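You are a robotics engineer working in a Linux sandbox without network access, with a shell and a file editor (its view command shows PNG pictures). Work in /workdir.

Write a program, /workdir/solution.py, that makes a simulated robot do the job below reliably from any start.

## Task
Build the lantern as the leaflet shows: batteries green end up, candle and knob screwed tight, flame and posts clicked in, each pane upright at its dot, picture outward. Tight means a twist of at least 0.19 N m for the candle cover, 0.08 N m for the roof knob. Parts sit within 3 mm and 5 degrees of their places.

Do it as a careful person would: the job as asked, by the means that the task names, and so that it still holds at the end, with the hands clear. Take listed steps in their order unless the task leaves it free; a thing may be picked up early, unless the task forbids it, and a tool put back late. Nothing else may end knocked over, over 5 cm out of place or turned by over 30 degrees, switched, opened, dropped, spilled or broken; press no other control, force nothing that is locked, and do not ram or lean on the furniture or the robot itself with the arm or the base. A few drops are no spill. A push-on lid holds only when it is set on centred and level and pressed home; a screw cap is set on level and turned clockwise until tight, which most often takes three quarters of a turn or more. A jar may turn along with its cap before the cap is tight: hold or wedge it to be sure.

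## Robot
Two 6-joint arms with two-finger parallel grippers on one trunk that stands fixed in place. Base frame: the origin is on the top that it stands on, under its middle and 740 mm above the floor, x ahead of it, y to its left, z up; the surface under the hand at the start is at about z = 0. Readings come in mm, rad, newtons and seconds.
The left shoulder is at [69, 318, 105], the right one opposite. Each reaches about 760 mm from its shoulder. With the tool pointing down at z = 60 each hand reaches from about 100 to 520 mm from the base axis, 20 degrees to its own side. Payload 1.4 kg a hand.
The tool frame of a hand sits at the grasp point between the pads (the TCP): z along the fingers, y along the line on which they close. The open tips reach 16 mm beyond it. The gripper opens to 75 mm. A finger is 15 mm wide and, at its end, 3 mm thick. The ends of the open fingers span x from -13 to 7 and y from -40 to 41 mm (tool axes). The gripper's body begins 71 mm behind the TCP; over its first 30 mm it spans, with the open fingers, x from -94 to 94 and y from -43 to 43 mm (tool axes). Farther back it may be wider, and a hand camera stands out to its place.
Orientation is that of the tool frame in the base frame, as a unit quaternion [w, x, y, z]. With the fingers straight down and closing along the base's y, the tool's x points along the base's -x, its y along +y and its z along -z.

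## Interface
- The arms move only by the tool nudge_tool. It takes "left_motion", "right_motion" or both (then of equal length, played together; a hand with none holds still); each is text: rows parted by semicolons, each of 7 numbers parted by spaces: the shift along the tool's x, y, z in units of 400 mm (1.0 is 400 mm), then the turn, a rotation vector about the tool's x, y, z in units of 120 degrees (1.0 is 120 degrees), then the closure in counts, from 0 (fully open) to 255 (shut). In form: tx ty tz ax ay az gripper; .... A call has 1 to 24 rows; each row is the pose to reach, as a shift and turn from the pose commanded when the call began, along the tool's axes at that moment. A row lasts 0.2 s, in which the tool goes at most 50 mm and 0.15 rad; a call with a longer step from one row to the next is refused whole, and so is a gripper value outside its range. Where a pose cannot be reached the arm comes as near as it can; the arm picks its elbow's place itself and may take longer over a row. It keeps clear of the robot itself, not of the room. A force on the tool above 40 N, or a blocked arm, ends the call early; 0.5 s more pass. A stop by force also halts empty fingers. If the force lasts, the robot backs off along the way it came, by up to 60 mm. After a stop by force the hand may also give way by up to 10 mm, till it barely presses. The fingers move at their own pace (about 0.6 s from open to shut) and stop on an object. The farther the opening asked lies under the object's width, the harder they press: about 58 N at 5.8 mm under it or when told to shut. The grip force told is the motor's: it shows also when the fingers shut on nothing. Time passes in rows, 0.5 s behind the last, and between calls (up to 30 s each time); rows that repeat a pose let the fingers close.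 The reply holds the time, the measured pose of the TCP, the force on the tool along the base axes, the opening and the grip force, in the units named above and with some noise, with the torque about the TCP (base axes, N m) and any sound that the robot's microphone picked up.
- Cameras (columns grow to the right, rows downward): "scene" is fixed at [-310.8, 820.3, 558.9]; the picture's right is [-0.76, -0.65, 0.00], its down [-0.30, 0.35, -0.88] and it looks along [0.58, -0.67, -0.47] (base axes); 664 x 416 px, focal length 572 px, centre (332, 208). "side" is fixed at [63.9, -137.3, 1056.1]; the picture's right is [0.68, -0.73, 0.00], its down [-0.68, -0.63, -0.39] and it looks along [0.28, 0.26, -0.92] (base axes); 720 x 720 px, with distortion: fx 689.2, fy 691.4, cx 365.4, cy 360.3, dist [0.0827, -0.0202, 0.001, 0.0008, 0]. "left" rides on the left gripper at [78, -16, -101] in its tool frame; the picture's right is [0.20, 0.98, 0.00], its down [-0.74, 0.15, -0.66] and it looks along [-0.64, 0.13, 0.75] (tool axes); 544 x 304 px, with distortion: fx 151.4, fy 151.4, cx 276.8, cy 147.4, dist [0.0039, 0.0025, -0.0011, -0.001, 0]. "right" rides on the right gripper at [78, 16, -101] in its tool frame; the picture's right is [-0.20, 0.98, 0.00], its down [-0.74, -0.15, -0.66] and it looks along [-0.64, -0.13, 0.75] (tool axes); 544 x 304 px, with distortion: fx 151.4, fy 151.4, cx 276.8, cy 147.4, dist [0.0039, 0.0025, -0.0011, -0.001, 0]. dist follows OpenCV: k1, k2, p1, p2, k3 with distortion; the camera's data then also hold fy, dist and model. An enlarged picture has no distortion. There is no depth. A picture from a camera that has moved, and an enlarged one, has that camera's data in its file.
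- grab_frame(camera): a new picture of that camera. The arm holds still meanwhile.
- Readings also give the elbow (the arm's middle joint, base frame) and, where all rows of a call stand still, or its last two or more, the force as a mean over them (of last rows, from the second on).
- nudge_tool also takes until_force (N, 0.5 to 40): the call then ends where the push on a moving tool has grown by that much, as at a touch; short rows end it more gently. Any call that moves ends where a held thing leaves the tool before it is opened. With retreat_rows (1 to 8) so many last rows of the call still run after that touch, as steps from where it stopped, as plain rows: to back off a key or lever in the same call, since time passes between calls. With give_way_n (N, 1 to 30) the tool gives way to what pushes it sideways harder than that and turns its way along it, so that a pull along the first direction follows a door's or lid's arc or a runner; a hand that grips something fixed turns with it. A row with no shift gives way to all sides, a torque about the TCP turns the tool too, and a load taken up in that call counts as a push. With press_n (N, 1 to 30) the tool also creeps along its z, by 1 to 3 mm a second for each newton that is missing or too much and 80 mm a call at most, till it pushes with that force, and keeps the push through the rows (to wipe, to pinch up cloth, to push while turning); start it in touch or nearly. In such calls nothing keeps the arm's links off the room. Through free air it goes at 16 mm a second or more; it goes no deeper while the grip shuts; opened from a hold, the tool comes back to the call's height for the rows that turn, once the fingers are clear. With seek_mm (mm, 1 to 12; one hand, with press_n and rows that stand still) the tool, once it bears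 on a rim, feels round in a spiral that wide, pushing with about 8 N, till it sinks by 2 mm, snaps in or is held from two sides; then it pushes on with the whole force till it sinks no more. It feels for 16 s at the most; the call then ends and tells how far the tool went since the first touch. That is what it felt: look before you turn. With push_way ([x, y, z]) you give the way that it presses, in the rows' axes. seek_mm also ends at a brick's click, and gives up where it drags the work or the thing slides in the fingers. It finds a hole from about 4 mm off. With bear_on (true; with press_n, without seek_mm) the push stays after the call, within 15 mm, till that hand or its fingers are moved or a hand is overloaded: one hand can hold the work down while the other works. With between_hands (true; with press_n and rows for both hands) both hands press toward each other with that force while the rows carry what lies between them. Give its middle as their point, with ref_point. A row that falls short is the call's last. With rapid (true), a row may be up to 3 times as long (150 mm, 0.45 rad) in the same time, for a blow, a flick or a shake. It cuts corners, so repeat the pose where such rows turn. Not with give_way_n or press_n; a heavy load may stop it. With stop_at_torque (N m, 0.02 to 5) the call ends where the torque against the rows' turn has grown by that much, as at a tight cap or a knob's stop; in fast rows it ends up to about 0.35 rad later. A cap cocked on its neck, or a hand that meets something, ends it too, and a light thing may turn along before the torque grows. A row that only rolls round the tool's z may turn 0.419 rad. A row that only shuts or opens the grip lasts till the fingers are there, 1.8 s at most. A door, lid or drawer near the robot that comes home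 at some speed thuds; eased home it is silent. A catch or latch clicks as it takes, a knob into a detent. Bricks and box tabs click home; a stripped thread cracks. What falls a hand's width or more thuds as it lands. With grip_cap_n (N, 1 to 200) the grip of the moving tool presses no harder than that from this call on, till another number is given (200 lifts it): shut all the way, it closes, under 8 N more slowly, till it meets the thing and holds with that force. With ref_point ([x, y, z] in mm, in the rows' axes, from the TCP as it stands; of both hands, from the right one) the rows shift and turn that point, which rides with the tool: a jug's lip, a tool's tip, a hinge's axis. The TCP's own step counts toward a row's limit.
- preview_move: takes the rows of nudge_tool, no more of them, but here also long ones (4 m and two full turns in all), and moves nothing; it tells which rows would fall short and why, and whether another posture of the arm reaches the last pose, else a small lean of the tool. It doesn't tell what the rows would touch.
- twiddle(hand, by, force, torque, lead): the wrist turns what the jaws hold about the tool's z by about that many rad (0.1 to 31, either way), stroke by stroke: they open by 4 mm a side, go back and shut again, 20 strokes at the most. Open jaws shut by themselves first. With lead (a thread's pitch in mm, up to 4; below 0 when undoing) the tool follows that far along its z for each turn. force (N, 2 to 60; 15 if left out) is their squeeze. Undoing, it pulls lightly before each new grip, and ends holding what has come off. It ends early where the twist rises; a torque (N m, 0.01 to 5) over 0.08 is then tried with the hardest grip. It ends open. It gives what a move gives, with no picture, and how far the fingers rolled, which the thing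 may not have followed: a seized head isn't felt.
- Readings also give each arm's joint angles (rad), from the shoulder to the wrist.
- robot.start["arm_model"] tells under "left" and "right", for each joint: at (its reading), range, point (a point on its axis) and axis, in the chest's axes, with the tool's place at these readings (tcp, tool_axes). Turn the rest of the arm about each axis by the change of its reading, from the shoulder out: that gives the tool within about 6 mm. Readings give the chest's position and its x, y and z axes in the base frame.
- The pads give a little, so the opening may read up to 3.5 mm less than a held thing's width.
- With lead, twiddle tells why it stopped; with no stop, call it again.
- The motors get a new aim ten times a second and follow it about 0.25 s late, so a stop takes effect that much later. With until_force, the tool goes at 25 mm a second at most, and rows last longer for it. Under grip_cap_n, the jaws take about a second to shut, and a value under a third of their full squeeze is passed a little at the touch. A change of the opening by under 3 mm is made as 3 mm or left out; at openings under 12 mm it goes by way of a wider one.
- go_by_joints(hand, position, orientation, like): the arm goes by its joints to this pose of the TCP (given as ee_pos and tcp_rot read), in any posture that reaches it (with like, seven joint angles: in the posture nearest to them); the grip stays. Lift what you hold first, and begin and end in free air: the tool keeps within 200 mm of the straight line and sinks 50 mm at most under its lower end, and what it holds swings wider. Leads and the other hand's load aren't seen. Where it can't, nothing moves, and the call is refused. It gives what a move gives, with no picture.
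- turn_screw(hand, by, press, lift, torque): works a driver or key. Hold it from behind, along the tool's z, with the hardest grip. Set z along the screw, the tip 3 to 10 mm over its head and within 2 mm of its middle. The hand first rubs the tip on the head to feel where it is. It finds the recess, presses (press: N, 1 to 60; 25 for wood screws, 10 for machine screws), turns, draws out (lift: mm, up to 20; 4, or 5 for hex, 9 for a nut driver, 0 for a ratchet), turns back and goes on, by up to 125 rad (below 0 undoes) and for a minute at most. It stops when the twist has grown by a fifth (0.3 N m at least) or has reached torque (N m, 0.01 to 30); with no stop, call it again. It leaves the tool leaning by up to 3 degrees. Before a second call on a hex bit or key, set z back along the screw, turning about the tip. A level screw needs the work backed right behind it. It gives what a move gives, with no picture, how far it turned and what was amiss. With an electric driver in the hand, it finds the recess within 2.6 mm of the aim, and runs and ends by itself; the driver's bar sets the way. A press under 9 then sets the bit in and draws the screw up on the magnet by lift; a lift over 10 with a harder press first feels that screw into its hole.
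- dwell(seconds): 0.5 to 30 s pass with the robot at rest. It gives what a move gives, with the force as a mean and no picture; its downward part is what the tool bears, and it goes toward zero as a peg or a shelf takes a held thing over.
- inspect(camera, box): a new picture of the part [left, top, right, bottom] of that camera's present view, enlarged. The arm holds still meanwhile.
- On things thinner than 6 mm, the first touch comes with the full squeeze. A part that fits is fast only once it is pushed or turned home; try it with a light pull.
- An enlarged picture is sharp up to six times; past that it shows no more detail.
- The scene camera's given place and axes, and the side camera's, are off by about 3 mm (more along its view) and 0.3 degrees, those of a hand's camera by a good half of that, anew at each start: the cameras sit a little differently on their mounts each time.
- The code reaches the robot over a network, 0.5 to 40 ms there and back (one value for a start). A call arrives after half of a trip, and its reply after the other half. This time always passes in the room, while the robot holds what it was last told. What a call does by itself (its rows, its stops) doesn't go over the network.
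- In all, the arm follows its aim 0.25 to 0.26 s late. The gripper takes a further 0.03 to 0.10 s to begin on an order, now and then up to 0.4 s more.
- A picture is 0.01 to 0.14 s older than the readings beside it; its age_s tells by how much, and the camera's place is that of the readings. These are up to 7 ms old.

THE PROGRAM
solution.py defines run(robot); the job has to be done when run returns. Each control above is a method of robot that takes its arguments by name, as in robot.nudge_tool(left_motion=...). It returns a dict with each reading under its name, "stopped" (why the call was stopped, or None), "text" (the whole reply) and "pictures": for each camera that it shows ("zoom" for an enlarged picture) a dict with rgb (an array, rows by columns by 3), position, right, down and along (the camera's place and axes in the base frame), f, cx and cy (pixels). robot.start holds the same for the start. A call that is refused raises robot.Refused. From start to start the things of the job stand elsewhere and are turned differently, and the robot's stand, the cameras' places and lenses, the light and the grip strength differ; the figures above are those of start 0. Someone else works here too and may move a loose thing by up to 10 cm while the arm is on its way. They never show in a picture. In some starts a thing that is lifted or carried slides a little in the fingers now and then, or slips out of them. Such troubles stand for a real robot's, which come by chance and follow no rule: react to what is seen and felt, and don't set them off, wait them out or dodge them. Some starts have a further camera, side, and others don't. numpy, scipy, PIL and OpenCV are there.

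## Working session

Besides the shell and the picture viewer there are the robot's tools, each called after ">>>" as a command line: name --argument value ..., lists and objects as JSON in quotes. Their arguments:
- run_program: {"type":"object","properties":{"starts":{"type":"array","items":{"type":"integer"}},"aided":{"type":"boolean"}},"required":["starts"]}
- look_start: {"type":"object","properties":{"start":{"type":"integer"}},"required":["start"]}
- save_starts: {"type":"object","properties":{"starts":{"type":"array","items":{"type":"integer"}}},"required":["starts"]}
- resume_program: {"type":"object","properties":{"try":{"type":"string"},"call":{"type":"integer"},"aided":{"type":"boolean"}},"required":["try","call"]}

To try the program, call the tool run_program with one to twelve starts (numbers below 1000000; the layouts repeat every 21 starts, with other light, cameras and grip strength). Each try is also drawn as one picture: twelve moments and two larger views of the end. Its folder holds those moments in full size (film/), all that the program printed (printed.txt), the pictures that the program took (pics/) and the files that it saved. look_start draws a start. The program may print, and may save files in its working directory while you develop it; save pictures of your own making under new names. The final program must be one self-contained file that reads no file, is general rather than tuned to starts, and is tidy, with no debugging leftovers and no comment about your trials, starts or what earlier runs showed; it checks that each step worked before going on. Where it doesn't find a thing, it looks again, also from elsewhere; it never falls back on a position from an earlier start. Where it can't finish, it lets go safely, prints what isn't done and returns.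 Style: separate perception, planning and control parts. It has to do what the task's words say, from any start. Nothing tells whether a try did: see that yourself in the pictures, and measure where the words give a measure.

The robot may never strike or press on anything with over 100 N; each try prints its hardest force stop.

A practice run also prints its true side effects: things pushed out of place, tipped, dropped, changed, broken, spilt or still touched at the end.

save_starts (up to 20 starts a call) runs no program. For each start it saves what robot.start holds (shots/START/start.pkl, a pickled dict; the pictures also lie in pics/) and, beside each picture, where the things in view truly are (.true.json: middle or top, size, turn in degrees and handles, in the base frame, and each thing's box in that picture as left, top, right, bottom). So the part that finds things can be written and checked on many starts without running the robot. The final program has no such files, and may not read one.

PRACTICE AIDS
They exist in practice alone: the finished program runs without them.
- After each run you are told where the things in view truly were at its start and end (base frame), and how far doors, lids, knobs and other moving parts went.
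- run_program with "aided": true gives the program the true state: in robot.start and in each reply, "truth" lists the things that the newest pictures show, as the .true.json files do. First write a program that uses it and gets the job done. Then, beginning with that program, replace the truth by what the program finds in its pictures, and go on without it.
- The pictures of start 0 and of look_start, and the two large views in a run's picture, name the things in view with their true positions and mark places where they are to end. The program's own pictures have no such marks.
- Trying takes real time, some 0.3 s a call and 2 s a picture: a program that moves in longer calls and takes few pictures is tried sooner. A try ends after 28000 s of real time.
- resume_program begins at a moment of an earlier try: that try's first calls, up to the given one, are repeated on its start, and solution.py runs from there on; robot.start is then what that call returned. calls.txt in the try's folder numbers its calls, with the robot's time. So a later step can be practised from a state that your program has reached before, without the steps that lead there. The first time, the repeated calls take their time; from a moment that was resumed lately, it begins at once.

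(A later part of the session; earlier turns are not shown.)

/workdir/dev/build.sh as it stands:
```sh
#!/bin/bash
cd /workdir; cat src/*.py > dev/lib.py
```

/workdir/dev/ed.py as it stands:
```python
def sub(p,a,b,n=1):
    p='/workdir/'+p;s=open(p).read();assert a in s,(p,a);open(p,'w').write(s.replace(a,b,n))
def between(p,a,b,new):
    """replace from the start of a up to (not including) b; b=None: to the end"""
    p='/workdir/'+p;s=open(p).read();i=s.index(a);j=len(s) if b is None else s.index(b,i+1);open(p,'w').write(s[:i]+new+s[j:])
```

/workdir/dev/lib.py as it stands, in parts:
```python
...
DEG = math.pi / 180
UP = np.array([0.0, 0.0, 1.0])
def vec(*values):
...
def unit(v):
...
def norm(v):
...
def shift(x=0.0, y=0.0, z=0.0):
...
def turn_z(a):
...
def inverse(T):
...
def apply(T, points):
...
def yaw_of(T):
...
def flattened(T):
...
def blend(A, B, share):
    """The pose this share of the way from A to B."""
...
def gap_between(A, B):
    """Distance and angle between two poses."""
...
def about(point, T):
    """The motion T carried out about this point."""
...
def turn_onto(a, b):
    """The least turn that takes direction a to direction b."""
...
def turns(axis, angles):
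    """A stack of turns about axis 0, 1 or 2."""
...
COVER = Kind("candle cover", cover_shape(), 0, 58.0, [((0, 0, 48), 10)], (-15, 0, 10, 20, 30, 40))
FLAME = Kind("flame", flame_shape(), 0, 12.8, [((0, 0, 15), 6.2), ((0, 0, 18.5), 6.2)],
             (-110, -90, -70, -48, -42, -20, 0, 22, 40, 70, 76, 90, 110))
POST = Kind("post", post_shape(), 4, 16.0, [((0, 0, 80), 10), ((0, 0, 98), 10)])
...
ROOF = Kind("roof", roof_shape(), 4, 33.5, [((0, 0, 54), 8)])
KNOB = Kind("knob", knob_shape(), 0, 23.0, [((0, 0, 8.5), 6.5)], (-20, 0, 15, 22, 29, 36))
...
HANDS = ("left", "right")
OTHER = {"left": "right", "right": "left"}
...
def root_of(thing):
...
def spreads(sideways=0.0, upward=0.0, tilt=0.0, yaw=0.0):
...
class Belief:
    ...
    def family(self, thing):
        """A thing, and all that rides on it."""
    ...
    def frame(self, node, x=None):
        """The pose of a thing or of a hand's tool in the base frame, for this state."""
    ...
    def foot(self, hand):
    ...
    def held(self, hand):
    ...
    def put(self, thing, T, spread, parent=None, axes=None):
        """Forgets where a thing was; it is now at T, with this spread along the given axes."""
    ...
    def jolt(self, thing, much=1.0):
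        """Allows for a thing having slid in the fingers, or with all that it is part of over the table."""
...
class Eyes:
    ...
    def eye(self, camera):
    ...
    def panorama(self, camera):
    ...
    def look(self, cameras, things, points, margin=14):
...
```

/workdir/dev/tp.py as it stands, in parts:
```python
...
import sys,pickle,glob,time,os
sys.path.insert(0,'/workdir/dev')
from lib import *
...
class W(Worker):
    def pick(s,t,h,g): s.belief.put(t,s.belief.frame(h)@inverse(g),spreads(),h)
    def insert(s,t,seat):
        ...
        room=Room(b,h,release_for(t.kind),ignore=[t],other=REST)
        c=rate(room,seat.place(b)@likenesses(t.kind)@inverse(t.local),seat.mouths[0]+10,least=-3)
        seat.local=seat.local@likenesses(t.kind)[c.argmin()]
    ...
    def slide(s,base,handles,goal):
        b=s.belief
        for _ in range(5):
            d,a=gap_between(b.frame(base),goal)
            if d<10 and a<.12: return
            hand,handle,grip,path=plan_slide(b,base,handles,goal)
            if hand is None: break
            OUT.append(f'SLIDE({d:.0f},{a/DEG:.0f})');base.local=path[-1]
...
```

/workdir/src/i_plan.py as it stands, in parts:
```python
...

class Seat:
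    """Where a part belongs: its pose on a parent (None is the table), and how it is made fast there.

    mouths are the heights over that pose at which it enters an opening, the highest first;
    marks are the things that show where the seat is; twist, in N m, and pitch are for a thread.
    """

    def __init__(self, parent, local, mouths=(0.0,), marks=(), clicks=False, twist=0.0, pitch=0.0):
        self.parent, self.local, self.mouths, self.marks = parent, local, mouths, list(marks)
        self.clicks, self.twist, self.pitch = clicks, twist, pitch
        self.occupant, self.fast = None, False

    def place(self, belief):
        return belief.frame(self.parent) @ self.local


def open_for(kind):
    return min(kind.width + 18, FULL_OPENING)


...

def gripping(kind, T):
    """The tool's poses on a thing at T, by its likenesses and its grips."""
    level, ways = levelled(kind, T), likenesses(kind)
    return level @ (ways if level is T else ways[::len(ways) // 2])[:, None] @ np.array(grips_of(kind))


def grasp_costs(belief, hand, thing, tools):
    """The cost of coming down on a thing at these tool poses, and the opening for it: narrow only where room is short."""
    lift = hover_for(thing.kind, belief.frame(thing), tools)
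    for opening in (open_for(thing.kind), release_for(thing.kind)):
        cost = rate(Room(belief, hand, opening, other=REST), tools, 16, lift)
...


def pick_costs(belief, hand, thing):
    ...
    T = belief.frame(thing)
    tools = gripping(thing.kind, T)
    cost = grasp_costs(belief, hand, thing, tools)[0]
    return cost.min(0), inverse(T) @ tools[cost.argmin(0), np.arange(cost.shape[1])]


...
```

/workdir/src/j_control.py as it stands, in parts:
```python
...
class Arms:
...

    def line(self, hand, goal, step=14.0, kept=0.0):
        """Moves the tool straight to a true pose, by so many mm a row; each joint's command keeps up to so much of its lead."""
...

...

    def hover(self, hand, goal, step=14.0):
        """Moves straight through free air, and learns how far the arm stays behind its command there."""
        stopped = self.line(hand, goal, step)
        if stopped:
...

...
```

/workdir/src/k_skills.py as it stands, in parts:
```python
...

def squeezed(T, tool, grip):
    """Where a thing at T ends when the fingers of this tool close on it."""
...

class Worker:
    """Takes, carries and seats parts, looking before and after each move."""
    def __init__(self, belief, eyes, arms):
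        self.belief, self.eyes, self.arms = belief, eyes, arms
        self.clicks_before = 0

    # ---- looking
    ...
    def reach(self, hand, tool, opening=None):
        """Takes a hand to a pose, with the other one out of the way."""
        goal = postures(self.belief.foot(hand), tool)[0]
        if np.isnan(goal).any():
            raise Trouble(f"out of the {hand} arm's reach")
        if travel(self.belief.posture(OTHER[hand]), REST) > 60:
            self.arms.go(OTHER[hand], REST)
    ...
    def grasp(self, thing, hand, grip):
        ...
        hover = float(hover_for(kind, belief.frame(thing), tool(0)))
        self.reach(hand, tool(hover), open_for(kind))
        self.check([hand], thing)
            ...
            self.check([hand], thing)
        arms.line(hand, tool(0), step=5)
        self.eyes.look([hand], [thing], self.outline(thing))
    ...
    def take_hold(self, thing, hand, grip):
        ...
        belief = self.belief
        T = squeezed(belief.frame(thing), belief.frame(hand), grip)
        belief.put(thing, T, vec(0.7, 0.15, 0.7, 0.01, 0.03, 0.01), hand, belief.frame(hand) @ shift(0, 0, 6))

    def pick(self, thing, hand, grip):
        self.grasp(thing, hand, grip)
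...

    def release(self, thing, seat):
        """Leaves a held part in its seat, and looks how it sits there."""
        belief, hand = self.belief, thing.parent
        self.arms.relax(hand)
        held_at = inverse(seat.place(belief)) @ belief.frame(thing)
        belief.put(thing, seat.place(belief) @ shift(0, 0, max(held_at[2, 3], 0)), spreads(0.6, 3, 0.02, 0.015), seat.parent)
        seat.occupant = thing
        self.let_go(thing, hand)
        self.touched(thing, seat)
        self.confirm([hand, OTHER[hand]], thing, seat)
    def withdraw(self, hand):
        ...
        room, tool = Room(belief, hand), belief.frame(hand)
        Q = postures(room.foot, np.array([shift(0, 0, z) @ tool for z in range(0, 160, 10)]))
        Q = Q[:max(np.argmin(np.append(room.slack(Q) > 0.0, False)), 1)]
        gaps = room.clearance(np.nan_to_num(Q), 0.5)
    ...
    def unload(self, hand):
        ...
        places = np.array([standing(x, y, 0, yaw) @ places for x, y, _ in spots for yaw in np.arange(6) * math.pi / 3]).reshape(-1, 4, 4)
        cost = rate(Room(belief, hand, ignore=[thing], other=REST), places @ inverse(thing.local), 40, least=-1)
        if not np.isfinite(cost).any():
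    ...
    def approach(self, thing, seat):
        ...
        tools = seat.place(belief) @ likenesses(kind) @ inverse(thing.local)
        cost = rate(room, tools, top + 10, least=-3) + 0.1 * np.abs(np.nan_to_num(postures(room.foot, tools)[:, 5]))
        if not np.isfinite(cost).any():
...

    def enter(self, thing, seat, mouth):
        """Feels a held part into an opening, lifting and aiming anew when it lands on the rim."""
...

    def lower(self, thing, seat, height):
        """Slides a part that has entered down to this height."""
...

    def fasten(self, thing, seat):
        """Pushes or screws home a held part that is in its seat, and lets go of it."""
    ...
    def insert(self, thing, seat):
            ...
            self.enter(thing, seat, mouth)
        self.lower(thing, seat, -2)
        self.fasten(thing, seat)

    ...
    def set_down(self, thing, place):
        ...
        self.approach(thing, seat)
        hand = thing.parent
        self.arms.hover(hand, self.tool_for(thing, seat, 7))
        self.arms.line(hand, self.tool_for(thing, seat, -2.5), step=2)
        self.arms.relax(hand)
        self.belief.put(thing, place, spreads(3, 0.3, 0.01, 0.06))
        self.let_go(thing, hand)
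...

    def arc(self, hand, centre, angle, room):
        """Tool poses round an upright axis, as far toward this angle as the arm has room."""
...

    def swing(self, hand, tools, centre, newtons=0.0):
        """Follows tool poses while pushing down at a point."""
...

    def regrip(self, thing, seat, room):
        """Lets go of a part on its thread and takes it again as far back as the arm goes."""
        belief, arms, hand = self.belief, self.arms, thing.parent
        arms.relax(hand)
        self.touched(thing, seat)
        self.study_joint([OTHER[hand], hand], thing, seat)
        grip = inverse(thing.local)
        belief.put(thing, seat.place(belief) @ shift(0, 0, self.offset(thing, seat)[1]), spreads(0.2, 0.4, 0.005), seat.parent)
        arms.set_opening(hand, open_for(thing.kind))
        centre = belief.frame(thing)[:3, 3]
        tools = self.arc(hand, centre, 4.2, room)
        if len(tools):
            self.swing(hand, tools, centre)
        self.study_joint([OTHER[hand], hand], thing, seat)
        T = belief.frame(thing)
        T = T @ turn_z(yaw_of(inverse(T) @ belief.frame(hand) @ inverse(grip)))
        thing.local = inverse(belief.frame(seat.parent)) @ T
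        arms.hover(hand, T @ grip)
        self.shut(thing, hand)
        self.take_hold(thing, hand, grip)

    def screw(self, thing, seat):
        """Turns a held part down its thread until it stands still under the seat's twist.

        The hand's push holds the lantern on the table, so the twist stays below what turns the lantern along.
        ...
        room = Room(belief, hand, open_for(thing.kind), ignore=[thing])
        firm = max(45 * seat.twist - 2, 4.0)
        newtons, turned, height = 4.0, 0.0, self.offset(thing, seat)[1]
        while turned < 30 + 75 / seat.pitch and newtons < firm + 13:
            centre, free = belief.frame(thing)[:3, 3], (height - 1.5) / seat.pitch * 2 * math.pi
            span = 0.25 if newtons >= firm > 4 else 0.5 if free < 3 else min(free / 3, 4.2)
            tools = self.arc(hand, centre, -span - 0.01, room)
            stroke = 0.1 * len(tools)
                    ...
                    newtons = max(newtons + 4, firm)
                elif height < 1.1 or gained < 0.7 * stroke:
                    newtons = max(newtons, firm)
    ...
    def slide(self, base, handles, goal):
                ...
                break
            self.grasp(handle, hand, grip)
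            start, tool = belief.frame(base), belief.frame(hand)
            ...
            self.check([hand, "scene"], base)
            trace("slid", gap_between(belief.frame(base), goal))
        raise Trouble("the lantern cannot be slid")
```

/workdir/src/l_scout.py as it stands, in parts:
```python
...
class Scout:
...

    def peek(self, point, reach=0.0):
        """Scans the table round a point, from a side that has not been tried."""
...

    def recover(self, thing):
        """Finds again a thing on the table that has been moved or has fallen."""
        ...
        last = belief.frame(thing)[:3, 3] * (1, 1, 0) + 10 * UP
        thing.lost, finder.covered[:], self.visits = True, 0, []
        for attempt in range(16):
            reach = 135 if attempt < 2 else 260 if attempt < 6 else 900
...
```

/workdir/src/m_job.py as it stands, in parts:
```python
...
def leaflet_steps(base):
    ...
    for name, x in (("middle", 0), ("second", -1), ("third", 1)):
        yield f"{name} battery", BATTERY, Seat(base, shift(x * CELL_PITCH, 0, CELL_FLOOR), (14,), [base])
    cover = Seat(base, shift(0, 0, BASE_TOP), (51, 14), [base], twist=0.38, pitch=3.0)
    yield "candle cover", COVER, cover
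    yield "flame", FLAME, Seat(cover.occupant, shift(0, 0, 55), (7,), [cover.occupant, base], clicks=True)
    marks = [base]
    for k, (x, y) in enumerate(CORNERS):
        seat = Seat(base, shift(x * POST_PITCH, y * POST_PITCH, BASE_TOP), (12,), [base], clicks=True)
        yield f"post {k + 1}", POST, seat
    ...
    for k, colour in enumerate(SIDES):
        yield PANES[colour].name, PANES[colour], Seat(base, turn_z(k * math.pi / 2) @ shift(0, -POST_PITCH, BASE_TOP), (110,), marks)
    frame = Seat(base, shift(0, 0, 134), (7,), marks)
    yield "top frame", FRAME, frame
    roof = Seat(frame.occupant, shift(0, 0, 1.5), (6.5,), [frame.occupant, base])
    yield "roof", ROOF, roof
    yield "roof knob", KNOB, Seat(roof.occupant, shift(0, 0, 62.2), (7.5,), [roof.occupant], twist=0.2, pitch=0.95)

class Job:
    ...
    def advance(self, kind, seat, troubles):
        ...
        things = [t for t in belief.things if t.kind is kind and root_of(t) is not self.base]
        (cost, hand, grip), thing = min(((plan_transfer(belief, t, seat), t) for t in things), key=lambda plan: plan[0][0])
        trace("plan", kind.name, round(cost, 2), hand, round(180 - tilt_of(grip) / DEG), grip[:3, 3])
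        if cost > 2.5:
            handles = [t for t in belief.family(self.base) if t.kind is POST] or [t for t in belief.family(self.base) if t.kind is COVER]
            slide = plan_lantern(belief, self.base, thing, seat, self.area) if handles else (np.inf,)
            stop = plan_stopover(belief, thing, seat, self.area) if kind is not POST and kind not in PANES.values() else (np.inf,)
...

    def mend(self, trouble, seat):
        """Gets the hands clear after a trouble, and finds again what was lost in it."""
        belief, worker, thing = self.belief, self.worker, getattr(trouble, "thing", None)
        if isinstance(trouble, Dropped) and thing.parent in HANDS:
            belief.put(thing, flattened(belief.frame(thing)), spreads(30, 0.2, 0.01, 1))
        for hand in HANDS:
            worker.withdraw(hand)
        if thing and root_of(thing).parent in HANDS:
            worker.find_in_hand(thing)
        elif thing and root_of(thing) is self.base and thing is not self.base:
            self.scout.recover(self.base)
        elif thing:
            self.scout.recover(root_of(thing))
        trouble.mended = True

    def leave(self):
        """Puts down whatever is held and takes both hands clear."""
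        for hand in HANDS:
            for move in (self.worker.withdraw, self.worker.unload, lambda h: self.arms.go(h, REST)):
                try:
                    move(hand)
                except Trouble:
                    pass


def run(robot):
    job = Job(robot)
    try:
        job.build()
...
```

```bash
cd /workdir && cat > /tmp/e2.py <<'EOF'
import sys;sys.path.insert(0,'/workdir/dev')
from ed import *
between('src/j_control.py','    def line(self','    def hover(','''    def line(self, hand, *goals, step=14.0, kept=0.0):
        """Moves the tool straight through true poses, by so many mm a row; each joint's command keeps up to so much of its lead."""
        self.anchor(hand)
        tools = [self.belief.frame(hand)]
        for goal in goals:
            distance, angle = gap_between(tools[-1], goal)
            count = max(1, math.ceil(max(distance / step, angle / 0.1)))
            tools += [blend(tools[-1], goal, (k + 1) / count) for k in range(count)]
        lead = self.aim[hand] - self.belief.q[hand] - self.sag[hand]
        kept = np.clip(lead, -kept, kept)
        return self.play(hand, self.aims_for(hand, tools[1:]) + np.linspace(lead, kept, len(tools))[1:])

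    def creep(self, hand, *goals):
        """A short, exact move from free air: the joints are taken to lag after it as they do before it."""
        return self.line(hand, *goals, step=1.5, kept=0.012)

''')
sub('src/j_control.py','stopped = self.line(hand, goal, step)','stopped = self.line(hand, goal, step=step)')
# ---- seats
between('src/i_plan.py','class Seat:','    def place(','''class Seat:
    """Where a part belongs: its pose on a parent (None is the table), and how it is made fast there.

    mouths are the heights over that pose at which it enters an opening, the highest first, and play is how
    well it has to be aimed at them; marks are the things that show where the seat is; twist, in N m, and
    pitch are for a thread.
    """

    def __init__(self, parent, local, mouths=(0.0,), play=1.0, marks=(), clicks=False, twist=0.0, pitch=0.0):
        self.parent, self.local, self.mouths, self.play, self.marks = parent, local, mouths, play, list(marks)
        self.clicks, self.twist, self.pitch = clicks, twist, pitch
        self.occupant, self.fast = None, False

''')
between('src/i_plan.py','def gripping(','def grasp_costs','''def gripping(kind, T):
    """The tool's poses on a thing at T, by its likenesses and its grips; a lying round thing may also be met askew."""
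    level, ways, grips = levelled(kind, T), likenesses(kind), np.array(grips_of(kind))
    if level is T:
        return T @ ways[:, None] @ grips
    hold = apply(level, kind.holds[0][0])
    return np.array([about(hold, turn_z(skew)) @ level @ way @ grips for skew in SKEWS for way in ways[::len(ways) // 2]])


''')
sub('src/i_plan.py','def open_for(kind):','SKEWS = vec(0, -15, 15, -30, 30) * DEG\n\n\ndef open_for(kind):')
sub('src/i_plan.py','''    cost = grasp_costs(belief, hand, thing, tools)[0]
''','''    cost = grasp_costs(belief, hand, thing, tools)[0] + 4 * np.abs(tools[..., :3, 1] @ T[:3, 2])
''')
# ---- skills
between('src/k_skills.py','def squeezed','class Worker','''def squeezed(kind, T, tool, grip):
    """Where a thing at T ends when the fingers of this tool close on it."""
    across = tool[:3, 1]
    T = about(apply(tool, (0, 0, 10)), turn_onto(T[:3, :3] @ (grip[:3, 1] * (1, 1, 0)), across)) @ T
    return shift(*across * ((tool[:3, 3] - apply(T, grip[:3, 3] * (kind.folds > 0))) @ across)) @ T


''')
sub('src/k_skills.py','self.clicks_before = 0\n','self.clicks_before, self.grip = 0, None\n')
sub('src/k_skills.py','''        goal = postures(self.belief.foot(hand), tool)[0]
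        if np.isnan(goal).any():
            raise Trouble(f"out of the {hand} arm's reach")
''','''        goal = self.arms.postures_for(hand, tool)[0]
''')
sub('src/k_skills.py','self.reach(hand, tool(hover), open_for(kind))','self.reach(hand, tool(hover), grasp_costs(belief, hand, thing, tool(0))[1])')
sub('src/k_skills.py','arms.line(hand, tool(0), step=5)','arms.creep(hand, tool(8), tool(0), step=4)')
sub('src/j_control.py','''def creep(self, hand, *goals):''','''def creep(self, hand, *goals, step=1.5):''')
sub('src/j_control.py','''step=1.5, kept=0.012)''','''step=step, kept=0.012)''')
sub('src/k_skills.py','''        T = squeezed(belief.frame(thing), belief.frame(hand), grip)
''','''        T, self.grip = squeezed(thing.kind, belief.frame(thing), belief.frame(hand), grip), grip
''')
between('src/k_skills.py','    def pick(self','    def release(','''    def lift(self, hand, height):
        tool = self.belief.frame(hand)
        self.arms.hover(hand, shift(0, 0, height) @ tool, step=9)

    def pick(self, thing, hand, grip):
        self.grasp(thing, hand, grip)
        self.take_hold(thing, hand, grip)
        self.lift(hand, 40)
        self.belief.jolt(thing, 0.3)
        self.eyes.look([hand], [thing], self.outline(thing))

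    def let_go(self, thing, hand):
        """Opens the fingers and lifts them clear of a thing."""
        self.arms.set_opening(hand, release_for(thing.kind))
        self.lift(hand, float(hover_for(thing.kind, self.belief.frame(thing), self.belief.frame(hand))))

''')
sub('src/k_skills.py','''        Q = postures(room.foot, np.array([shift(0, 0, z) @ tool for z in range(0, 160, 10)]))
''','''        Q = eased_postures(room.foot, [shift(0, 0, z) @ tool for z in range(0, 160, 10)], room.error)
''')
sub('src/k_skills.py','places @ inverse(thing.local), 40, least=-1)','places @ inverse(thing.local), 10, 40, least=-1)')
sub('src/k_skills.py','cost = rate(room, tools, top + 10, least=-3)','cost = rate(room, tools, top + 2, top + 14, least=-3)')
between('src/k_skills.py','    def enter(self','    def lower(','''    def gauge(self, thing, seat, touched=0.0):
        """Looks with both hands' cameras how far a held part is from its seat, after a contact that was so hard."""
        self.touched(thing, seat, touched)
        self.study_joint([thing.parent, OTHER[thing.parent]], thing, seat)
        return self.offset(thing, seat)

    def aim(self, thing, seat, mouth):
        """Brings a held part to hang just over an opening, well centred. Tells its height."""
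        self.arms.hover(thing.parent, self.tool_for(thing, seat, mouth + 4.5), step=8)
        for leeway in (0.0, 0.15, 0.3, np.inf):
            aside, height = self.gauge(thing, seat)
            trace("aim", (aside, height - mouth))
            if aside < seat.play + leeway and height < mouth + 6.5 + leeway:
                return height
            self.arms.creep(thing.parent, self.tool_for(thing, seat, mouth + 3))

    def enter(self, thing, seat, mouth):
        """Feels a held part into an opening, lifting and aiming anew when it lands on the rim."""
        arms, hand, snug = self.arms, thing.parent, thing.kind in (FLAME, KNOB)
        for _ in range(8):
            height = self.aim(thing, seat, mouth)
            arms.creep(hand, self.tool_for(thing, seat, height - 0.5), self.tool_for(thing, seat, mouth - 4.5))
            for newtons in (0, 4, 8):
                if newtons:
                    arms.press(hand, apply(self.belief.frame(thing), (0, 0, 0)), newtons)
                aside, height = self.gauge(thing, seat, 1)
                trace("down", newtons, (aside, height - mouth))
                if height < mouth - 2.5 and aside < 2.5:
                    return
                if snug and (height < mouth - 0.8 and aside < 1.2 or newtons == 8 and aside < 0.6):
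                    return
                if aside > seat.play + 0.8:
                    break
        raise Trouble(f"the {thing.kind.name} does not go in")

''')
between('src/k_skills.py','    def lower(self','    def fasten(','''    def lower(self, thing, seat, goal):
        """Slides a part that has entered down to this height."""
        height = self.offset(thing, seat)[1]
        while height > goal + 30:
            self.arms.line(thing.parent, self.tool_for(thing, seat, height - 28), step=5)
            before, height = height, self.gauge(thing, seat, 1)[1]
            trace("lower", self.offset(thing, seat))
            if height > before - 8:
                raise Trouble(f"the {thing.kind.name} is stuck")
        self.arms.line(thing.parent, self.tool_for(thing, seat, goal), step=4)

    def push_home(self, thing, seat):
        """Pushes a held part down, harder each time, until it has clicked or has come to its floor."""
        arms, hand = self.arms, thing.parent
        for newtons in (12, 20, 27, 33) if seat.clicks else (3, 8, 16):
            stopped = arms.press(hand, apply(self.belief.frame(thing), (0, 0, 0)), newtons)
            arms.relax(hand)
            height, clicked = self.gauge(thing, seat, 2)[1], arms.clicks > self.clicks_before
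            trace("push", newtons, self.offset(thing, seat), clicked)
            if height < 1.5 and (clicked or not seat.clicks) or height < 0.5 and newtons > 30:
                return True
            if stopped:
                break
        return False

''')
sub('src/k_skills.py','''        self.lower(thing, seat, -2)
''','''        if not seat.clicks and not seat.twist or self.offset(thing, seat)[1] > 7:
            self.lower(thing, seat, -2)
''')
between('src/k_skills.py','    def arc(self','    def swing(','''    def arc(self, tool, centre, angle, room):
        """Poses of a tool round an upright axis, as far toward this angle as the arm has room."""
        steps = np.arange(1, int(abs(angle) / 0.1) + 1) * math.copysign(0.1, angle)
        tools = shift(*centre) @ turns(2, steps) @ shift(*-centre) @ tool
        Q = postures(room.foot, tools)
        able = (room.slack(Q) > 0.05) & (Q[:, 2] > 0.5) & (room.clearance(np.nan_to_num(Q)) > 2)
        return tools[:np.argmin(np.append(able, False))]

''')
between('src/k_skills.py','    def regrip(self','    def screw(','''    def regrip(self, thing, seat, room):
        """Lets go of a part on its thread and takes it again as far back as the arm goes."""
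        belief, arms, hand = self.belief, self.arms, thing.parent

        def facing():
            T = belief.frame(thing)
            return T @ turn_z(yaw_of(inverse(T) @ belief.frame(hand) @ inverse(self.grip)))

        arms.relax(hand)
        belief.put(thing, seat.place(belief) @ shift(0, 0, self.offset(thing, seat)[1]), spreads(0.2, 0.4, 0.005), seat.parent)
        seat.occupant = thing
        arms.set_opening(hand, open_for(thing.kind))
        T = facing()
        tools = self.arc(T @ self.grip, T[:3, 3], 4.2, room)
        if len(tools):
            self.swing(hand, tools, T[:3, 3])
        self.touched(thing, seat)
        self.confirm([OTHER[hand], hand], thing, seat)
        thing.local = inverse(belief.frame(seat.parent)) @ facing()
        arms.creep(hand, belief.frame(thing) @ self.grip)
        self.shut(thing, hand)
        self.take_hold(thing, hand, self.grip)

''')
sub('src/k_skills.py','''(height - 1.5) / seat.pitch * 2 * math.pi
            span = 0.25 if newtons >= firm > 4 else 0.5 if free < 3 else min(free / 3, 4.2)
            tools = self.arc(hand, centre, -span - 0.01, room)''','''((height - 0.6) / seat.pitch - 0.25) * 2 * math.pi
            span = 0.25 if newtons >= firm else np.clip(free / 2, 0.5, 4.2)
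            tools = self.arc(belief.frame(hand), centre, -span - 0.01, room)''')
sub('src/k_skills.py','firm = max(45 * seat.twist - 2, 4.0)','firm = 45 * seat.twist - 2')
sub('src/k_skills.py','elif height < 1.1 or gained','elif height < 0.3 * seat.pitch - 0.1 or gained')
between('src/k_skills.py','        for _ in range(5):\n            distance, angle','            self.grasp(handle','''        for stretch in range(5):
            distance, angle = gap_between(belief.frame(base), goal)
            if distance < 10 and angle < 0.12:
                return
            hand, handle, grip, path = plan_slide(belief, base, handles, goal)
            if hand is None and stretch:
                return
            if hand is None:
                raise Trouble("the lantern cannot be slid")
''')
sub('src/k_skills.py','''            trace("slid", gap_between(belief.frame(base), goal))
        raise Trouble("the lantern cannot be slid")
''','''            trace("slid", gap_between(belief.frame(base), goal))
''')
# ---- steps
sub('src/m_job.py','(14,), [base])\n    cover','(14,), 0.6, [base])\n    cover')
sub('src/m_job.py','(51, 14), [base]','(51, 14), 1.0, [base]')
sub('src/m_job.py','(7,), [cover.occupant, base]','(7,), 0.5, [cover.occupant, base]')
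sub('src/m_job.py','(12,), [base]','(12,), 0.9, [base]')
sub('src/m_job.py','(110,), marks','(110,), 1.5, marks')
sub('src/m_job.py','(7,), marks','(7,), 1.1, marks')
sub('src/m_job.py','(6.5,), [frame','(6.5,), 1.4, [frame')
sub('src/m_job.py','(7.5,), [roof','(7.5,), 0.6, [roof')
sub('src/m_job.py','''        (cost, hand, grip), thing = min(''','''        if not things:
            raise Trouble(f"no {kind.name} is left")
        (cost, hand, grip), thing = min(''')
between('src/m_job.py','    def mend(self','    def leave(','''    def mend(self, trouble, seat):
        """Gets the hands clear after a trouble, and finds again what was lost in it."""
        belief, worker, thing = self.belief, self.worker, getattr(trouble, "thing", None)
        if isinstance(trouble, Dropped) and thing.parent in HANDS:
            aside, height = worker.offset(thing, seat)
            if aside < 5 and height < seat.mouths[0] + 8:
                worker.leave_in(thing, seat, 0)
            else:
                self.give_up(thing, seat)
        for hand in HANDS:
            worker.withdraw(hand)
        if thing and root_of(thing).parent in HANDS:
            worker.find_in_hand(thing)
        elif thing:
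            self.scout.recover(root_of(thing))
            if thing.parent is not None and not self.scout.behold(thing):
                self.give_up(thing, seat)
                self.scout.recover(thing)
        trouble.mended = True

    def give_up(self, thing, seat):
        """Takes in that a thing has fallen somewhere."""
        self.belief.put(thing, flattened(self.belief.frame(thing)), spreads(30, 0.2, 0.01, 1))
        thing.lost = True
        if seat.occupant is thing:
            seat.occupant, seat.fast = None, False

''')
sub('src/k_skills.py','''    def release(self, thing, seat):''','''    def leave_in(self, thing, seat, height):
        """Takes in that a part now stands in its seat, at about this height."""
        self.belief.put(thing, seat.place(self.belief) @ shift(0, 0, height), spreads(0.6, 3, 0.02, 0.015), seat.parent)
        seat.occupant = thing

    def release(self, thing, seat):''')
between('src/k_skills.py','        belief, hand = self.belief, thing.parent\n        self.arms.relax(hand)\n        held_at','        self.let_go(thing, hand)\n        self.touched','''        hand = thing.parent
        self.arms.closure[hand] = min(self.arms.closure[hand], 254)
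        self.arms.relax(hand)
        self.leave_in(thing, seat, max(self.offset(thing, seat)[1], 0))
''')
sub('src/k_skills.py','''        self.arms.closure[hand] = min(self.arms.closure[hand], 254)
        self.arms.relax(hand)
        self.leave_in(thing, seat, max(self.offset(thing, seat)[1], 0))
''','''        self.leave_in(thing, seat, max(self.offset(thing, seat)[1], 0))
        self.arms.relax(hand)
''')
between('src/l_scout.py','    def peek(self','    def recover(','''    def go_to_see(self, point, distance, steepness, ignore):
        """Brings a hand's camera to see a point from a side that has not been tried. Tells which hand, if any."""
        belief = self.belief
        earlier = unit(np.reshape([eye for spot, eye in self.visits if norm(spot - point) < 80], (-1, 3)) - point)

        def wish(offsets):
            lengths, ways = np.linalg.norm(offsets, axis=1), unit(offsets)
            again = np.maximum((ways @ earlier.T).max(1, initial=0) - 0.8, 0)
            return ((lengths - distance) / 90) ** 2 + (np.maximum(steepness - ways[:, 2], 0) / 0.15) ** 2 + 25 * again

        near = "left" if point[1] > 0 else "right"
        for hand in sorted(HANDS, key=lambda h: (belief.held(h) is not None, h != near)):
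            goal = viewpoint(self.eyes, hand, [point], wish, Room(belief, hand, other=REST), ignore=ignore, margin=40)
            if goal is not None:
                self.arms.go(OTHER[hand], REST)
                self.arms.go(hand, goal, margin=36)
                self.visits.append((point, self.eyes.eye(hand)[:3, 3]))
                return hand
        return None

    def peek(self, point, reach=0.0):
        """Scans the table round a point."""
        belief = self.belief
        ignore = [t for t in belief.things if root_of(t).lost or norm(apply(belief.frame(t), t.kind.middle) - point) < 30]
        hand = self.go_to_see(point, 280, 0.72, ignore)
        if hand:
            self.finder.scan(self.eyes.panorama(hand), reach)

    def behold(self, thing):
        """Tells whether a thing shows on its parent, from one of several sides."""
        self.visits = []
        for _ in range(3):
            T = self.belief.frame(thing)
            hand = self.go_to_see(apply(T, thing.kind.middle + 0.3 * thing.kind.high * UP), 200, 0.4, [thing])
            if hand and self.eyes.look([hand], [thing, thing.parent], apply(T, thing.kind.corners), 30).get(thing, 0) >= 0.5:
                return True
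        return False

''')
sub('src/l_scout.py','''        thing.lost, finder.covered[:], self.visits = True, 0, []
''','''        if thing.kind not in QUARRIES:
            raise Trouble(f"the {thing.kind.name} has fallen and cannot be taken up")
        thing.sightings, finder.covered[:], self.visits = [], 0, []
        belief.jolt(thing)
''')
EOF
python3 /tmp/e2.py && dev/build.sh && sed -i 's/c=rate(room,seat.place(b)@likenesses(t.kind)@inverse(t.local),seat.mouths\[0\]+10,least=-3)/c=rate(room,seat.place(b)@likenesses(t.kind)@inverse(t.local),seat.mouths[0]+2,seat.mouths[0]+14,least=-3)/; s/def pick(s,t,h,g): s.belief.put(t,s.belief.frame(h)@inverse(g),spreads(),h)/def pick(s,t,h,g): b=s.belief;T=b.frame(t);b.put(t,b.frame(h)@inverse(T@g)@squeezed(t.kind,T,T@g,g),spreads(),h)/; s/        for _ in range(5):/        for k in range(5):/; s/            if hand is None: break/            if hand is None and k: return\n            if hand is None: raise Trouble("cannot slide")/; /^        raise Trouble(.cannot slide.)/d' dev/tp.py && mkdir -p /tmp/w && cd /tmp/w && time OMP_NUM_THREADS=1 python3 /workdir/dev/tp.py 2>&1 | sort -n -k3 | cut -c1-420
```

```text
105 L 0 cpu7 batL0.1 batL0.8 batR0.5 canL0.1 flaL5.1 [5.6,inf] posL0.1 posL0.1 posL0.1 posL0.3 girLinf [1.1,inf] SLIDE(3,105) girL0.2 fisLinf [1.1,inf] SLIDE(0,90) fisL0.2 floLinf [1.0,inf] SLIDE(0,90) floL0.1 butLinf [3.1,inf] SLIDE(30,90) butL1.9 topR0.1 rooL0.5 knoL3.8 [4.3,6.4]
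1 L 1 cpu4 batL0.1 batL0.5 batL0.6 canL0.2 flaLinf [inf,inf] !!Trouble('no way to bring the flame to its seat') at[131. -45.   6.] pick[(2.1), (2.1)] seat[(0.3), (0.7)] posL0.2 posL0.1 posL0.2 posL0.3 girLinf [inf,inf] !!Trouble('no way to bring the giraffe pane to its seat') at[289. 347.   4.] pick[(0.3), (inf)] seat[(0.5), (inf)] fisLinf [1.4,inf] SLIDE(4,75) fisL0.5 floLinf [1.4,inf] SLIDE(0,90) floL0.5 butLinf [1
107 L 2 cpu5 batL0.1 batR0.5 batL0.7 canL0.1 flaLinf [inf,inf] !!Trouble('no way to bring the flame to its seat') at[ 346. -220.    6.] pick[(inf), (2.2)] seat[(0.3), (0.7)] posL0.1 posL0.1 posL0.2 posL0.2 girLinf [1.4,inf] SLIDE(6,90) girL0.4 fisLinf [1.2,inf] SLIDE(0,90) fisL0.3 floLinf [1.2,inf] SLIDE(0,90) floL0.3 butLinf [1.7,inf] SLIDE(0,90) butL0.8 topR0.2 rooL0.6 knoL4.0 [4.5,6.5]
108 L 3 cpu4 batL0.1 batL0.3 batL0.5 canL0.1 flaL8.6 [9.1,inf] posL0.1 posL0.2 posL0.2 posL0.3 girL2.4 fisLinf [1.4,inf] SLIDE(15,90) fisL0.3 floLinf [1.2,inf] SLIDE(0,90) floL0.3 butLinf [2.1,inf] SLIDE(0,60) butL1.3 topL0.3 rooL0.5 knoL3.8 [4.3,6.4]
109 L 4 cpu4 batR0.1 batR0.4 batR0.9 canR0.1 flaR4.6 [5.1,inf] posL0.1 posL0.2 posL0.1 posL0.1 girL0.3 fisLinf [2.3,inf] SLIDE(108,75) fisL0.3 floLinf [1.1,inf] SLIDE(0,90) floL0.2 butLinf [1.1,inf] SLIDE(0,90) butL0.2 topR0.2 rooR0.7 knoR3.8 [4.3,6.3]
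110 L 5 cpu4 batL0.1 batL0.5 batL0.5 canL0.1 flaL4.8 [5.3,inf] posL0.1 posL0.1 posL0.2 posL0.2 girLinf [1.5,inf] SLIDE(4,75) girL0.6 fisLinf [1.2,inf] SLIDE(0,105) fisL0.2 floLinf [1.2,inf] SLIDE(0,105) floL0.2 butLinf [1.2,inf] SLIDE(0,90) butL0.3 topL0.1 rooL0.5 knoL4.4 [4.9,9.1]
111 L 6 cpu6 batL0.1 batL0.5 batR0.5 canR0.2 flaR4.6 [5.1,inf] posL0.1 posL0.1 posL0.1 posL0.1 girLinf [1.6,inf] SLIDE(1,75) girL0.8 fisLinf [1.2,inf] SLIDE(0,75) fisL0.3 floLinf [1.2,inf] SLIDE(0,90) floL0.3 butL2.9 [1.3,inf] SLIDE(0,105) butL0.3 topR0.2 rooL0.8 knoL3.9 [4.3,6.6]
112 L 7 cpu4 batL0.1 batL0.8 batR0.6 canL0.1 flaR4.6 [5.1,inf] posL0.1 posL0.1 posL0.1 posL0.1 girLinf [1.4,inf] SLIDE(26,90) girL0.3 fisLinf [1.1,inf] SLIDE(0,90) fisL0.2 floLinf [1.1,inf] SLIDE(0,90) floL0.2 butLinf [1.2,inf] SLIDE(0,90) butL0.3 topL0.1 rooL0.7 none
113 L 8 cpu4 batR0.1 batR0.8 batR0.3 canR0.1 flaLinf [inf,inf] !!Trouble('no way to bring the flame to its seat') at[ 123. -319.    6.] pick[(inf), (inf)] seat[(0.7), (0.2)] posL0.2 posL0.2 posL0.2 posR1.5 girLinf [3.1,inf] SLIDE(9,180) girR1.7 fisLinf [1.7,inf] SLIDE(34,15) fisL0.8 floLinf [1.3,inf] SLIDE(0,135) floR0.2 butLinf [1.2,inf] SLIDE(0,45) butL0.5 topR0.1 rooR0.4 knoR3.8 [4.3,6.3]
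114 L 9 cpu5 batR0.1 batR0.7 batR0.3 canR0.1 flaR7.7 [8.2,inf] posL0.3 posL0.2 posL0.2 posL0.5 girLinf [1.7,inf] SLIDE(39,135) girR0.1 fisL2.2 floLinf [1.4,inf] SLIDE(0,165) floR0.2 butLinf [1.1,inf] SLIDE(0,90) butR0.2 topR0.1 rooR0.5 knoR3.9 [4.4,6.4]
115 L 10 cpu3 batR0.1 batR0.5 batR0.5 canR0.1 flaLinf [inf,inf] !!Trouble('no way to bring the flame to its seat') at[ 494. -196.    6.] pick[(inf), (2.9)] seat[(0.3), (0.3)] posL0.1 posL0.1 posL0.1 posL0.1 girL0.3 fisL5.0 [2.1,inf] SLIDE(9,120) fisL1.0 floLinf [2.2,inf] SLIDE(0,60) floL1.4 butR0.4 topR0.1 rooL0.5 knoR3.8 [4.3,6.4]
116 L 11 cpu4 batL0.1 batL0.3 batL0.7 canL0.1 flaLinf [inf,inf] !!Trouble('no way to bring the flame to its seat') at[394. 214.   6.] pick[(2.1), (inf)] seat[(0.3), (0.4)] posL0.1 posL0.1 posL0.1 posL0.1 girL3.0 [2.0,inf] SLIDE(40,135) girL0.5 fisLinf [1.2,inf] SLIDE(0,90) fisL0.3 floLinf [1.0,inf] SLIDE(0,45) floL0.3 butL1.6 topR0.2 rooL0.6 knoL3.6 [4.1,6.2]
117 L 12 cpu6 batL0.1 batL0.4 batL0.7 canL0.1 flaL7.0 [7.5,inf] posL0.2 posL0.1 posL0.2 posL0.1 girL8.3 [3.3,inf] SLIDE(30,120) girL1.9 fisLinf [1.3,inf] SLIDE(0,105) fisL0.3 floLinf [1.1,inf] SLIDE(0,60) floL0.3 butLinf [2.0,inf] SLIDE(0,45) butL1.3 topR0.2 rooL0.5 knoL3.8 [4.3,6.5]
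118 L 13 cpu4 batL0.1 batL0.7 batR0.6 canL0.1 flaLinf [inf,inf] !!Trouble('no way to bring the flame to its seat') at[426.  16.   6.] pick[(2.4), (inf)] seat[(0.3), (1.0)] posL0.2 posL0.1 posL0.1 posL0.1 girLinf [1.9,inf] SLIDE(35,45) girL0.8 fisLinf [1.3,inf] SLIDE(0,105) fisL0.3 floLinf [1.2,inf] SLIDE(0,90) floL0.3 butLinf [2.1,inf] SLIDE(0,75) butL1.3 topL0.1 rooL0.5 knoL3.9 [4.4,6.5]
119 L 14 cpu6 batL0.1 batL1.0 batR0.8 canL0.1 flaL6.3 [6.8,inf] posL0.1 posL0.1 posL0.1 posL0.2 girLinf [2.8,inf] SLIDE(14,105) girL1.7 fisLinf [1.6,inf] SLIDE(0,105) fisL0.6 floLinf [1.4,inf] SLIDE(0,75) floL0.5 butLinf [2.2,inf] SLIDE(0,90) butL1.4 topR0.2 rooL0.9 knoL4.2 [4.7,6.8]
120 L 15 cpu4 batR0.1 batR0.5 batLinf [inf,inf] !!Trouble('no way to bring the battery to its seat') at[ 131. -321.   -0.] pick[(inf), (inf)] seat[(0.8), (0.7)] canR0.1 flaR4.9 [5.4,inf] posL0.2 posL0.2 posL0.2 posL0.2 girL0.7 fisLinf [1.9,inf] SLIDE(8,75) fisL1.0 floLinf [2.5,inf] SLIDE(0,90) floL1.6 butLinf [1.3,inf] SLIDE(0,75) butL0.5 topR0.1 rooR0.6 knoR3.8 [4.3,6.4]
121 L 16 cpu6 batL0.1 batL0.5 batL0.4 canL0.1 flaR5.7 [6.2,inf] posL0.1 posL0.2 posL0.2 posL0.4 girLinf [1.4,inf] SLIDE(22,90) girL0.3 fisLinf [1.1,inf] SLIDE(0,90) fisL0.2 floLinf [1.1,inf] SLIDE(0,90) floL0.2 butLinf [2.2,inf] SLIDE(0,90) butL1.3 topL0.2 rooL0.5 knoL3.9 [4.4,6.5]
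122 L 17 cpu4 batR0.1 batR0.4 batR0.6 canR0.1 flaR4.9 [5.4,inf] posL0.2 posR0.2 posR0.3 posL0.3 girR2.3 fisLinf [2.0,inf] SLIDE(97,0) fisL0.5 floLinf [1.3,inf] SLIDE(0,120) floR0.3 butLinf [1.6,inf] SLIDE(0,105) butR0.7 topR0.1 rooR0.5 knoR3.7 [4.2,6.4]
123 L 18 cpu7 batL0.1 batL0.7 batR1.3 canL0.1 flaL6.1 [6.6,inf] posL0.1 posL0.2 posL0.7 posL0.2 girLinf [1.8,inf] SLIDE(22,60) girL0.7 fisLinf [2.6,inf] SLIDE(0,105) fisL1.7 floLinf [2.3,inf] SLIDE(0,90) floL1.4 butLinf [1.8,inf] SLIDE(0,60) butL1.1 topR0.2 rooL0.6 knoR3.9 [4.4,6.6]
124 L 19 cpu5 batR0.1 batR0.4 batL0.4 canR0.1 flaR2.8 [3.3,2.4] posL0.1 posL0.1 posL0.2 posL0.1 girL0.3 fisL4.2 [1.6,inf] SLIDE(3,105) fisL0.6 floL5.3 [1.5,inf] SLIDE(0,60) floL0.7 butLinf [1.1,inf] SLIDE(0,45) butL0.4 topR0.1 rooR0.5 knoR3.7 [4.2,6.3]
125 L 20 cpu7 batL0.1 batL0.7 batR0.5 canL0.2 flaR5.7 [6.2,inf] posL0.1 posL0.1 posL0.1 posL0.1 girL2.5 fisL2.5 [1.6,inf] SLIDE(17,135) fisL0.3 floLinf [1.1,inf] SLIDE(0,45) floL0.4 butL1.8 topR0.3 rooL0.6 knoLinf [5.0,6.2] !!Trouble('cannot slide') at[ 294. -267.    0.] pick[(inf), (1.3)] seat[(1.5), (inf)]
real	0m56.122s
user	1m33.781s
sys	0m10.012s
```

```bash
cd /workdir && cat > /tmp/e3.py <<'EOF'
import sys;sys.path.insert(0,'/workdir/dev')
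from ed import *
sub('src/i_plan.py','def gripping(kind, T):','def gripping(kind, T, skews=(0,)):')
sub('src/i_plan.py','turn_z(skew)) @ level @ way @ grips for skew in SKEWS','turn_z(skew * DEG)) @ level @ way @ grips for skew in skews')
sub('src/i_plan.py','SKEWS = vec(0, -15, 15, -30, 30) * DEG\n\n\n','')
sub('src/i_plan.py','''    tools = gripping(thing.kind, T)
    cost = grasp''','''    tools = gripping(thing.kind, T, (0, -15, 15, -30, 30))
    cost = grasp''')
sub('src/i_plan.py','+ 4 * np.abs(tools[..., :3, 1] @ T[:3, 2])','+ 12 * np.abs(tools[..., :3, 1] @ T[:3, 2])')
sub('src/m_job.py','''            handles = [t for t in belief.family(self.base) if t.kind is POST] or [t for t in belief.family(self.base) if t.kind is COVER]
            slide = plan_lantern(belief, self.base, thing, seat, self.area) if handles else (np.inf,)''','''            handles = [t for t in belief.family(self.base) if t.kind is POST] or [t for t in belief.family(self.base) if t.kind is COVER]
            slide = plan_lantern(belief, self.base, thing, seat, self.area) if handles and kind not in (ROOF, KNOB) else (np.inf,)''')
EOF
python3 /tmp/e3.py && dev/build.sh && cd /tmp/w && OMP_NUM_THREADS=1 python3 /workdir/dev/tp.py 2>&1 | sort -n -k3 | sed 's/ pos[LR]0\.[0-9]//g; s/ ...[LR]inf \[[0-9.]*,inf\] SLIDE([0-9,]*)//g' | cut -c1-420; OMP_NUM_THREADS=1 python3 /workdir/dev/why.py 113 120 | cut -c1-250
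```

```text
105 L 0 cpu5 batL0.1 batL0.8 batR0.5 canL0.1 flaL5.1 [5.6,8.5] girL0.2 fisL0.2 floL0.1 butL1.9 topR0.1 rooL0.5 knoL3.8 [inf,6.4]
1 L 1 cpu6 batL0.1 batL0.5 batL0.6 canL0.2 flaLinf [inf,8.4] STOP flaR4.3 [4.8,8.1] girLinf [inf,inf] !!Trouble('no way to bring the giraffe pane to its seat') at[289. 347.   4.] pick[(0.3), (inf)] seat[(0.5), (inf)] fisL0.5 floL0.5 butL0.9 topR0.3 rooL0.6 knoLinf [inf,6.8] STOP knoL4.2 [inf,6.8]
107 L 2 cpu6 batL0.1 batR0.5 batL0.7 canL0.1 flaLinf [inf,8.6] STOP flaR4.2 [4.7,8.1] girL0.4 fisL0.3 floL0.3 butL0.8 topR0.2 rooL0.6 knoL4.0 [inf,6.5]
108 L 3 cpu5 batL0.1 batL0.3 batL0.5 canL0.1 flaL12.6 [13.1,8.4] STOP flaR4.2 [4.7,8.1] girL2.4 fisL0.3 floL0.3 butL1.3 topL0.3 rooL0.5 knoL3.8 [inf,6.4]
109 L 4 cpu3 batR0.1 batR0.4 batR0.9 canR0.1 flaR4.6 [5.1,8.4] girL0.3 fisL0.3 floL0.2 butL0.2 topR0.2 rooR0.7 knoR3.8 [inf,6.3]
110 L 5 cpu3 batL0.1 batL0.5 batL0.5 canL0.1 flaL4.8 [5.3,8.6] girL0.6 fisL0.2 floL0.2 butL0.3 topL0.1 rooL0.5 knoL4.4 [inf,9.1]
111 L 6 cpu4 batL0.1 batL0.5 batR0.5 canR0.2 flaR4.6 [5.1,8.4] girL0.8 fisL0.3 floL0.3 butL2.9 [1.3,inf] SLIDE(0,105) butL0.3 topR0.2 rooL0.8 knoL3.9 [inf,6.6]
112 L 7 cpu4 batL0.1 batL0.8 batR0.6 canL0.1 flaR4.6 [5.1,8.4] girL0.3 fisL0.2 floL0.2 butL0.3 topL0.1 rooL0.7 none
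113 L 8 cpu3 batR0.1 batR0.8 batR0.3 canR0.1 flaLinf [inf,inf] !!Trouble('no way to bring the flame to its seat') at[ 123. -319.    6.] pick[(inf), (inf)] seat[(0.7), (0.2)] posR1.5 girR1.7 fisL0.8 floR0.2 butL0.5 topR0.1 rooR0.4 knoR3.8 [inf,6.3]
114 L 9 cpu5 batR0.1 batR0.7 batR0.3 canR0.1 flaR11.7 [12.2,8.6] STOP flaL4.6 [5.1,8.5] girR0.1 fisL2.2 floR0.2 butR0.2 topR0.1 rooR0.5 knoR3.9 [inf,6.4]
115 L 10 cpu3 batR0.1 batR0.5 batR0.5 canR0.1 flaLinf [inf,10.1] STOP flaR4.4 [4.9,8.3] girL0.3 fisL5.0 [2.1,inf] SLIDE(9,120) fisL1.0 floL1.4 butR0.4 topR0.1 rooL0.5 knoR3.8 [inf,6.4]
116 L 11 cpu3 batL0.1 batL0.3 batL0.7 canL0.1 flaLinf [inf,8.7] STOP flaL4.6 [5.1,8.6] girL3.0 [2.0,inf] SLIDE(40,135) girL0.5 fisL0.3 floL0.3 butL1.6 topR0.2 rooL0.6 knoL3.6 [inf,6.2]
117 L 12 cpu6 batL0.1 batL0.4 batL0.7 canL0.1 flaL11.1 [11.8,10.0] STOP flaR4.2 [4.8,8.1] girL8.3 [3.3,inf] SLIDE(30,120) girL1.9 fisL0.3 floL0.3 butL1.3 topR0.2 rooL0.5 knoL3.8 [inf,6.5]
118 L 13 cpu4 batL0.1 batL0.7 batR0.6 canL0.1 flaLinf [inf,8.9] STOP flaR4.6 [5.1,8.4] girL0.8 fisL0.3 floL0.3 butL1.3 topL0.1 rooL0.5 knoL3.9 [inf,6.5]
119 L 14 cpu4 batL0.1 batL1.0 batR0.8 canL0.1 flaL8.4 [8.9,8.4] girL1.7 fisL0.6 floL0.5 butL1.4 topR0.2 rooL0.9 knoL4.2 [inf,6.8]
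120 L 15 cpu3 batR0.1 batR0.5 batLinf [inf,inf] !!Trouble('no way to bring the battery to its seat') at[ 131. -321.   -0.] pick[(inf), (inf)] seat[(0.8), (0.7)] canR0.1 flaR4.9 [5.4,8.4] girL0.7 fisL1.0 floL1.6 butL0.5 topR0.1 rooR0.6 knoR3.8 [inf,6.4]
121 L 16 cpu5 batL0.1 batL0.5 batL0.4 canL0.1 flaR7.8 [8.3,8.6] girL0.3 fisL0.2 floL0.2 butL1.3 topL0.2 rooL0.5 knoL3.9 [inf,6.5]
122 L 17 cpu3 batR0.1 batR0.4 batR0.6 canR0.1 flaR4.9 [5.4,8.8] girR2.3 fisL0.5 floR0.3 butR0.7 topR0.1 rooR0.5 knoR3.7 [inf,6.4]
123 L 18 cpu4 batL0.1 batL0.7 batR1.3 canL0.1 flaL6.1 [6.6,8.4] girL0.7 fisL1.7 floL1.4 butL1.1 topR0.2 rooL0.6 knoR3.9 [inf,6.6]
124 L 19 cpu4 batR0.1 batR0.4 batL0.4 canR0.1 flaR2.8 [3.3,2.4] girL0.3 fisL4.2 [1.6,inf] SLIDE(3,105) fisL0.6 floL5.3 [1.5,inf] SLIDE(0,60) floL0.7 butL0.4 topR0.1 rooR0.5 knoR3.7 [inf,6.3]
125 L 20 cpu5 batL0.1 batL0.7 batR0.5 canL0.2 flaR7.8 [8.3,8.2] girL2.5 fisL2.5 [1.6,inf] SLIDE(17,135) fisL0.3 floL0.4 butL1.8 topR0.3 rooL0.6 knoLinf [inf,6.2] STOP knoL3.6 [inf,6.2]
== flame [ 123.4  -318.66    6.1 ] axis [0.97 0.24 0.  ] yaw 13.746211710301292
  right slack0.16 gap-32.1 tilt50 [ 0.1   0.53  2.25  1.25  0.11 -0.09] {'self': 1.1, 'table': -32.1, 'base': -9.2, 'bar': -0.5} {'self': -7.5, 'base': -9.3, 'bar': 2.2}
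  right slack0.16 gap-32.1 tilt50 [ 0.1   0.52  2.26  1.25  0.11 -0.09] {'self': -0.2, 'table': -32.1, 'base': -8.3, 'bar': -1.4} {'self': -9.8, 'base': -8.3, 'bar': 1.3}
  right slack0.29 gap-32.9 tilt20 [-0.34 -1.07  2.78  1.15 -0.18 -0.56] {'self': -32.9, 'table': 1.6} {'self': -26.4}
113 L 8 cpu3 batR0.1 batR0.8 batR0.3 canR0.1 flaLinf [inf,inf] !!Trouble('no way to bring the flame to its seat') at[ 123.4  -318.66    6.1 ] pick[(inf), (inf)] seat[(0.7), (0.2)] posL0.2 posL0.2 posL0.2 posR1.5 girLinf [3.1,inf] SLIDE(9,180) girR1.7
== battery [ 131.28 -321.14   -0.12] axis [0. 0. 1.] yaw -0.7362009977470478
  left slack-0.62 gap-32.8 tilt30 [-1.33  0.93  0.97  0.78  0.26 -2.7 ] {'mate': -32.8} {'mate': -32.7}
  left slack0.50 gap-47.2 tilt42 [-1.41  1.    0.76  0.66  0.13  0.12] {'mate': -47.2} {'mate': -40.0}
  left slack0.51 gap-53.0 tilt42 [-1.45  0.99  0.77  0.65 -0.07 -0.1 ] {'mate': -53.0, 'fix1': -1.7} {'mate': -50.0, 'fix1': -1.2}
  right slack0.06 gap-3.1 tilt30 [-0.61 -0.02  2.39  1.3  -0.09  0.17] {'self': 0.1} {'self': -3.1}
  right slack0.10 gap-4.2 tilt15 [-0.56 -0.32  2.47  1.26 -0.05  0.24] {} {'self': -4.2}
  right slack0.06 gap-5.6 tilt30 [-0.77 -0.06  2.42  1.3  -0.13  0.26] {} {'self': -5.6}
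120 L 15 cpu3 batR0.1 batR0.5 batLinf [inf,inf] !!Trouble('no way to bring the battery to its seat') at[ 131.28 -321.14   -0.12] pick[(inf), (inf)] seat[(0.8), (0.7)] canR0.1 flaR4.9 [5.4,8.4] posL0.2 posL0.2 posL0.2 posL0.2 girL0.7 fisLinf [1.9,inf]
```

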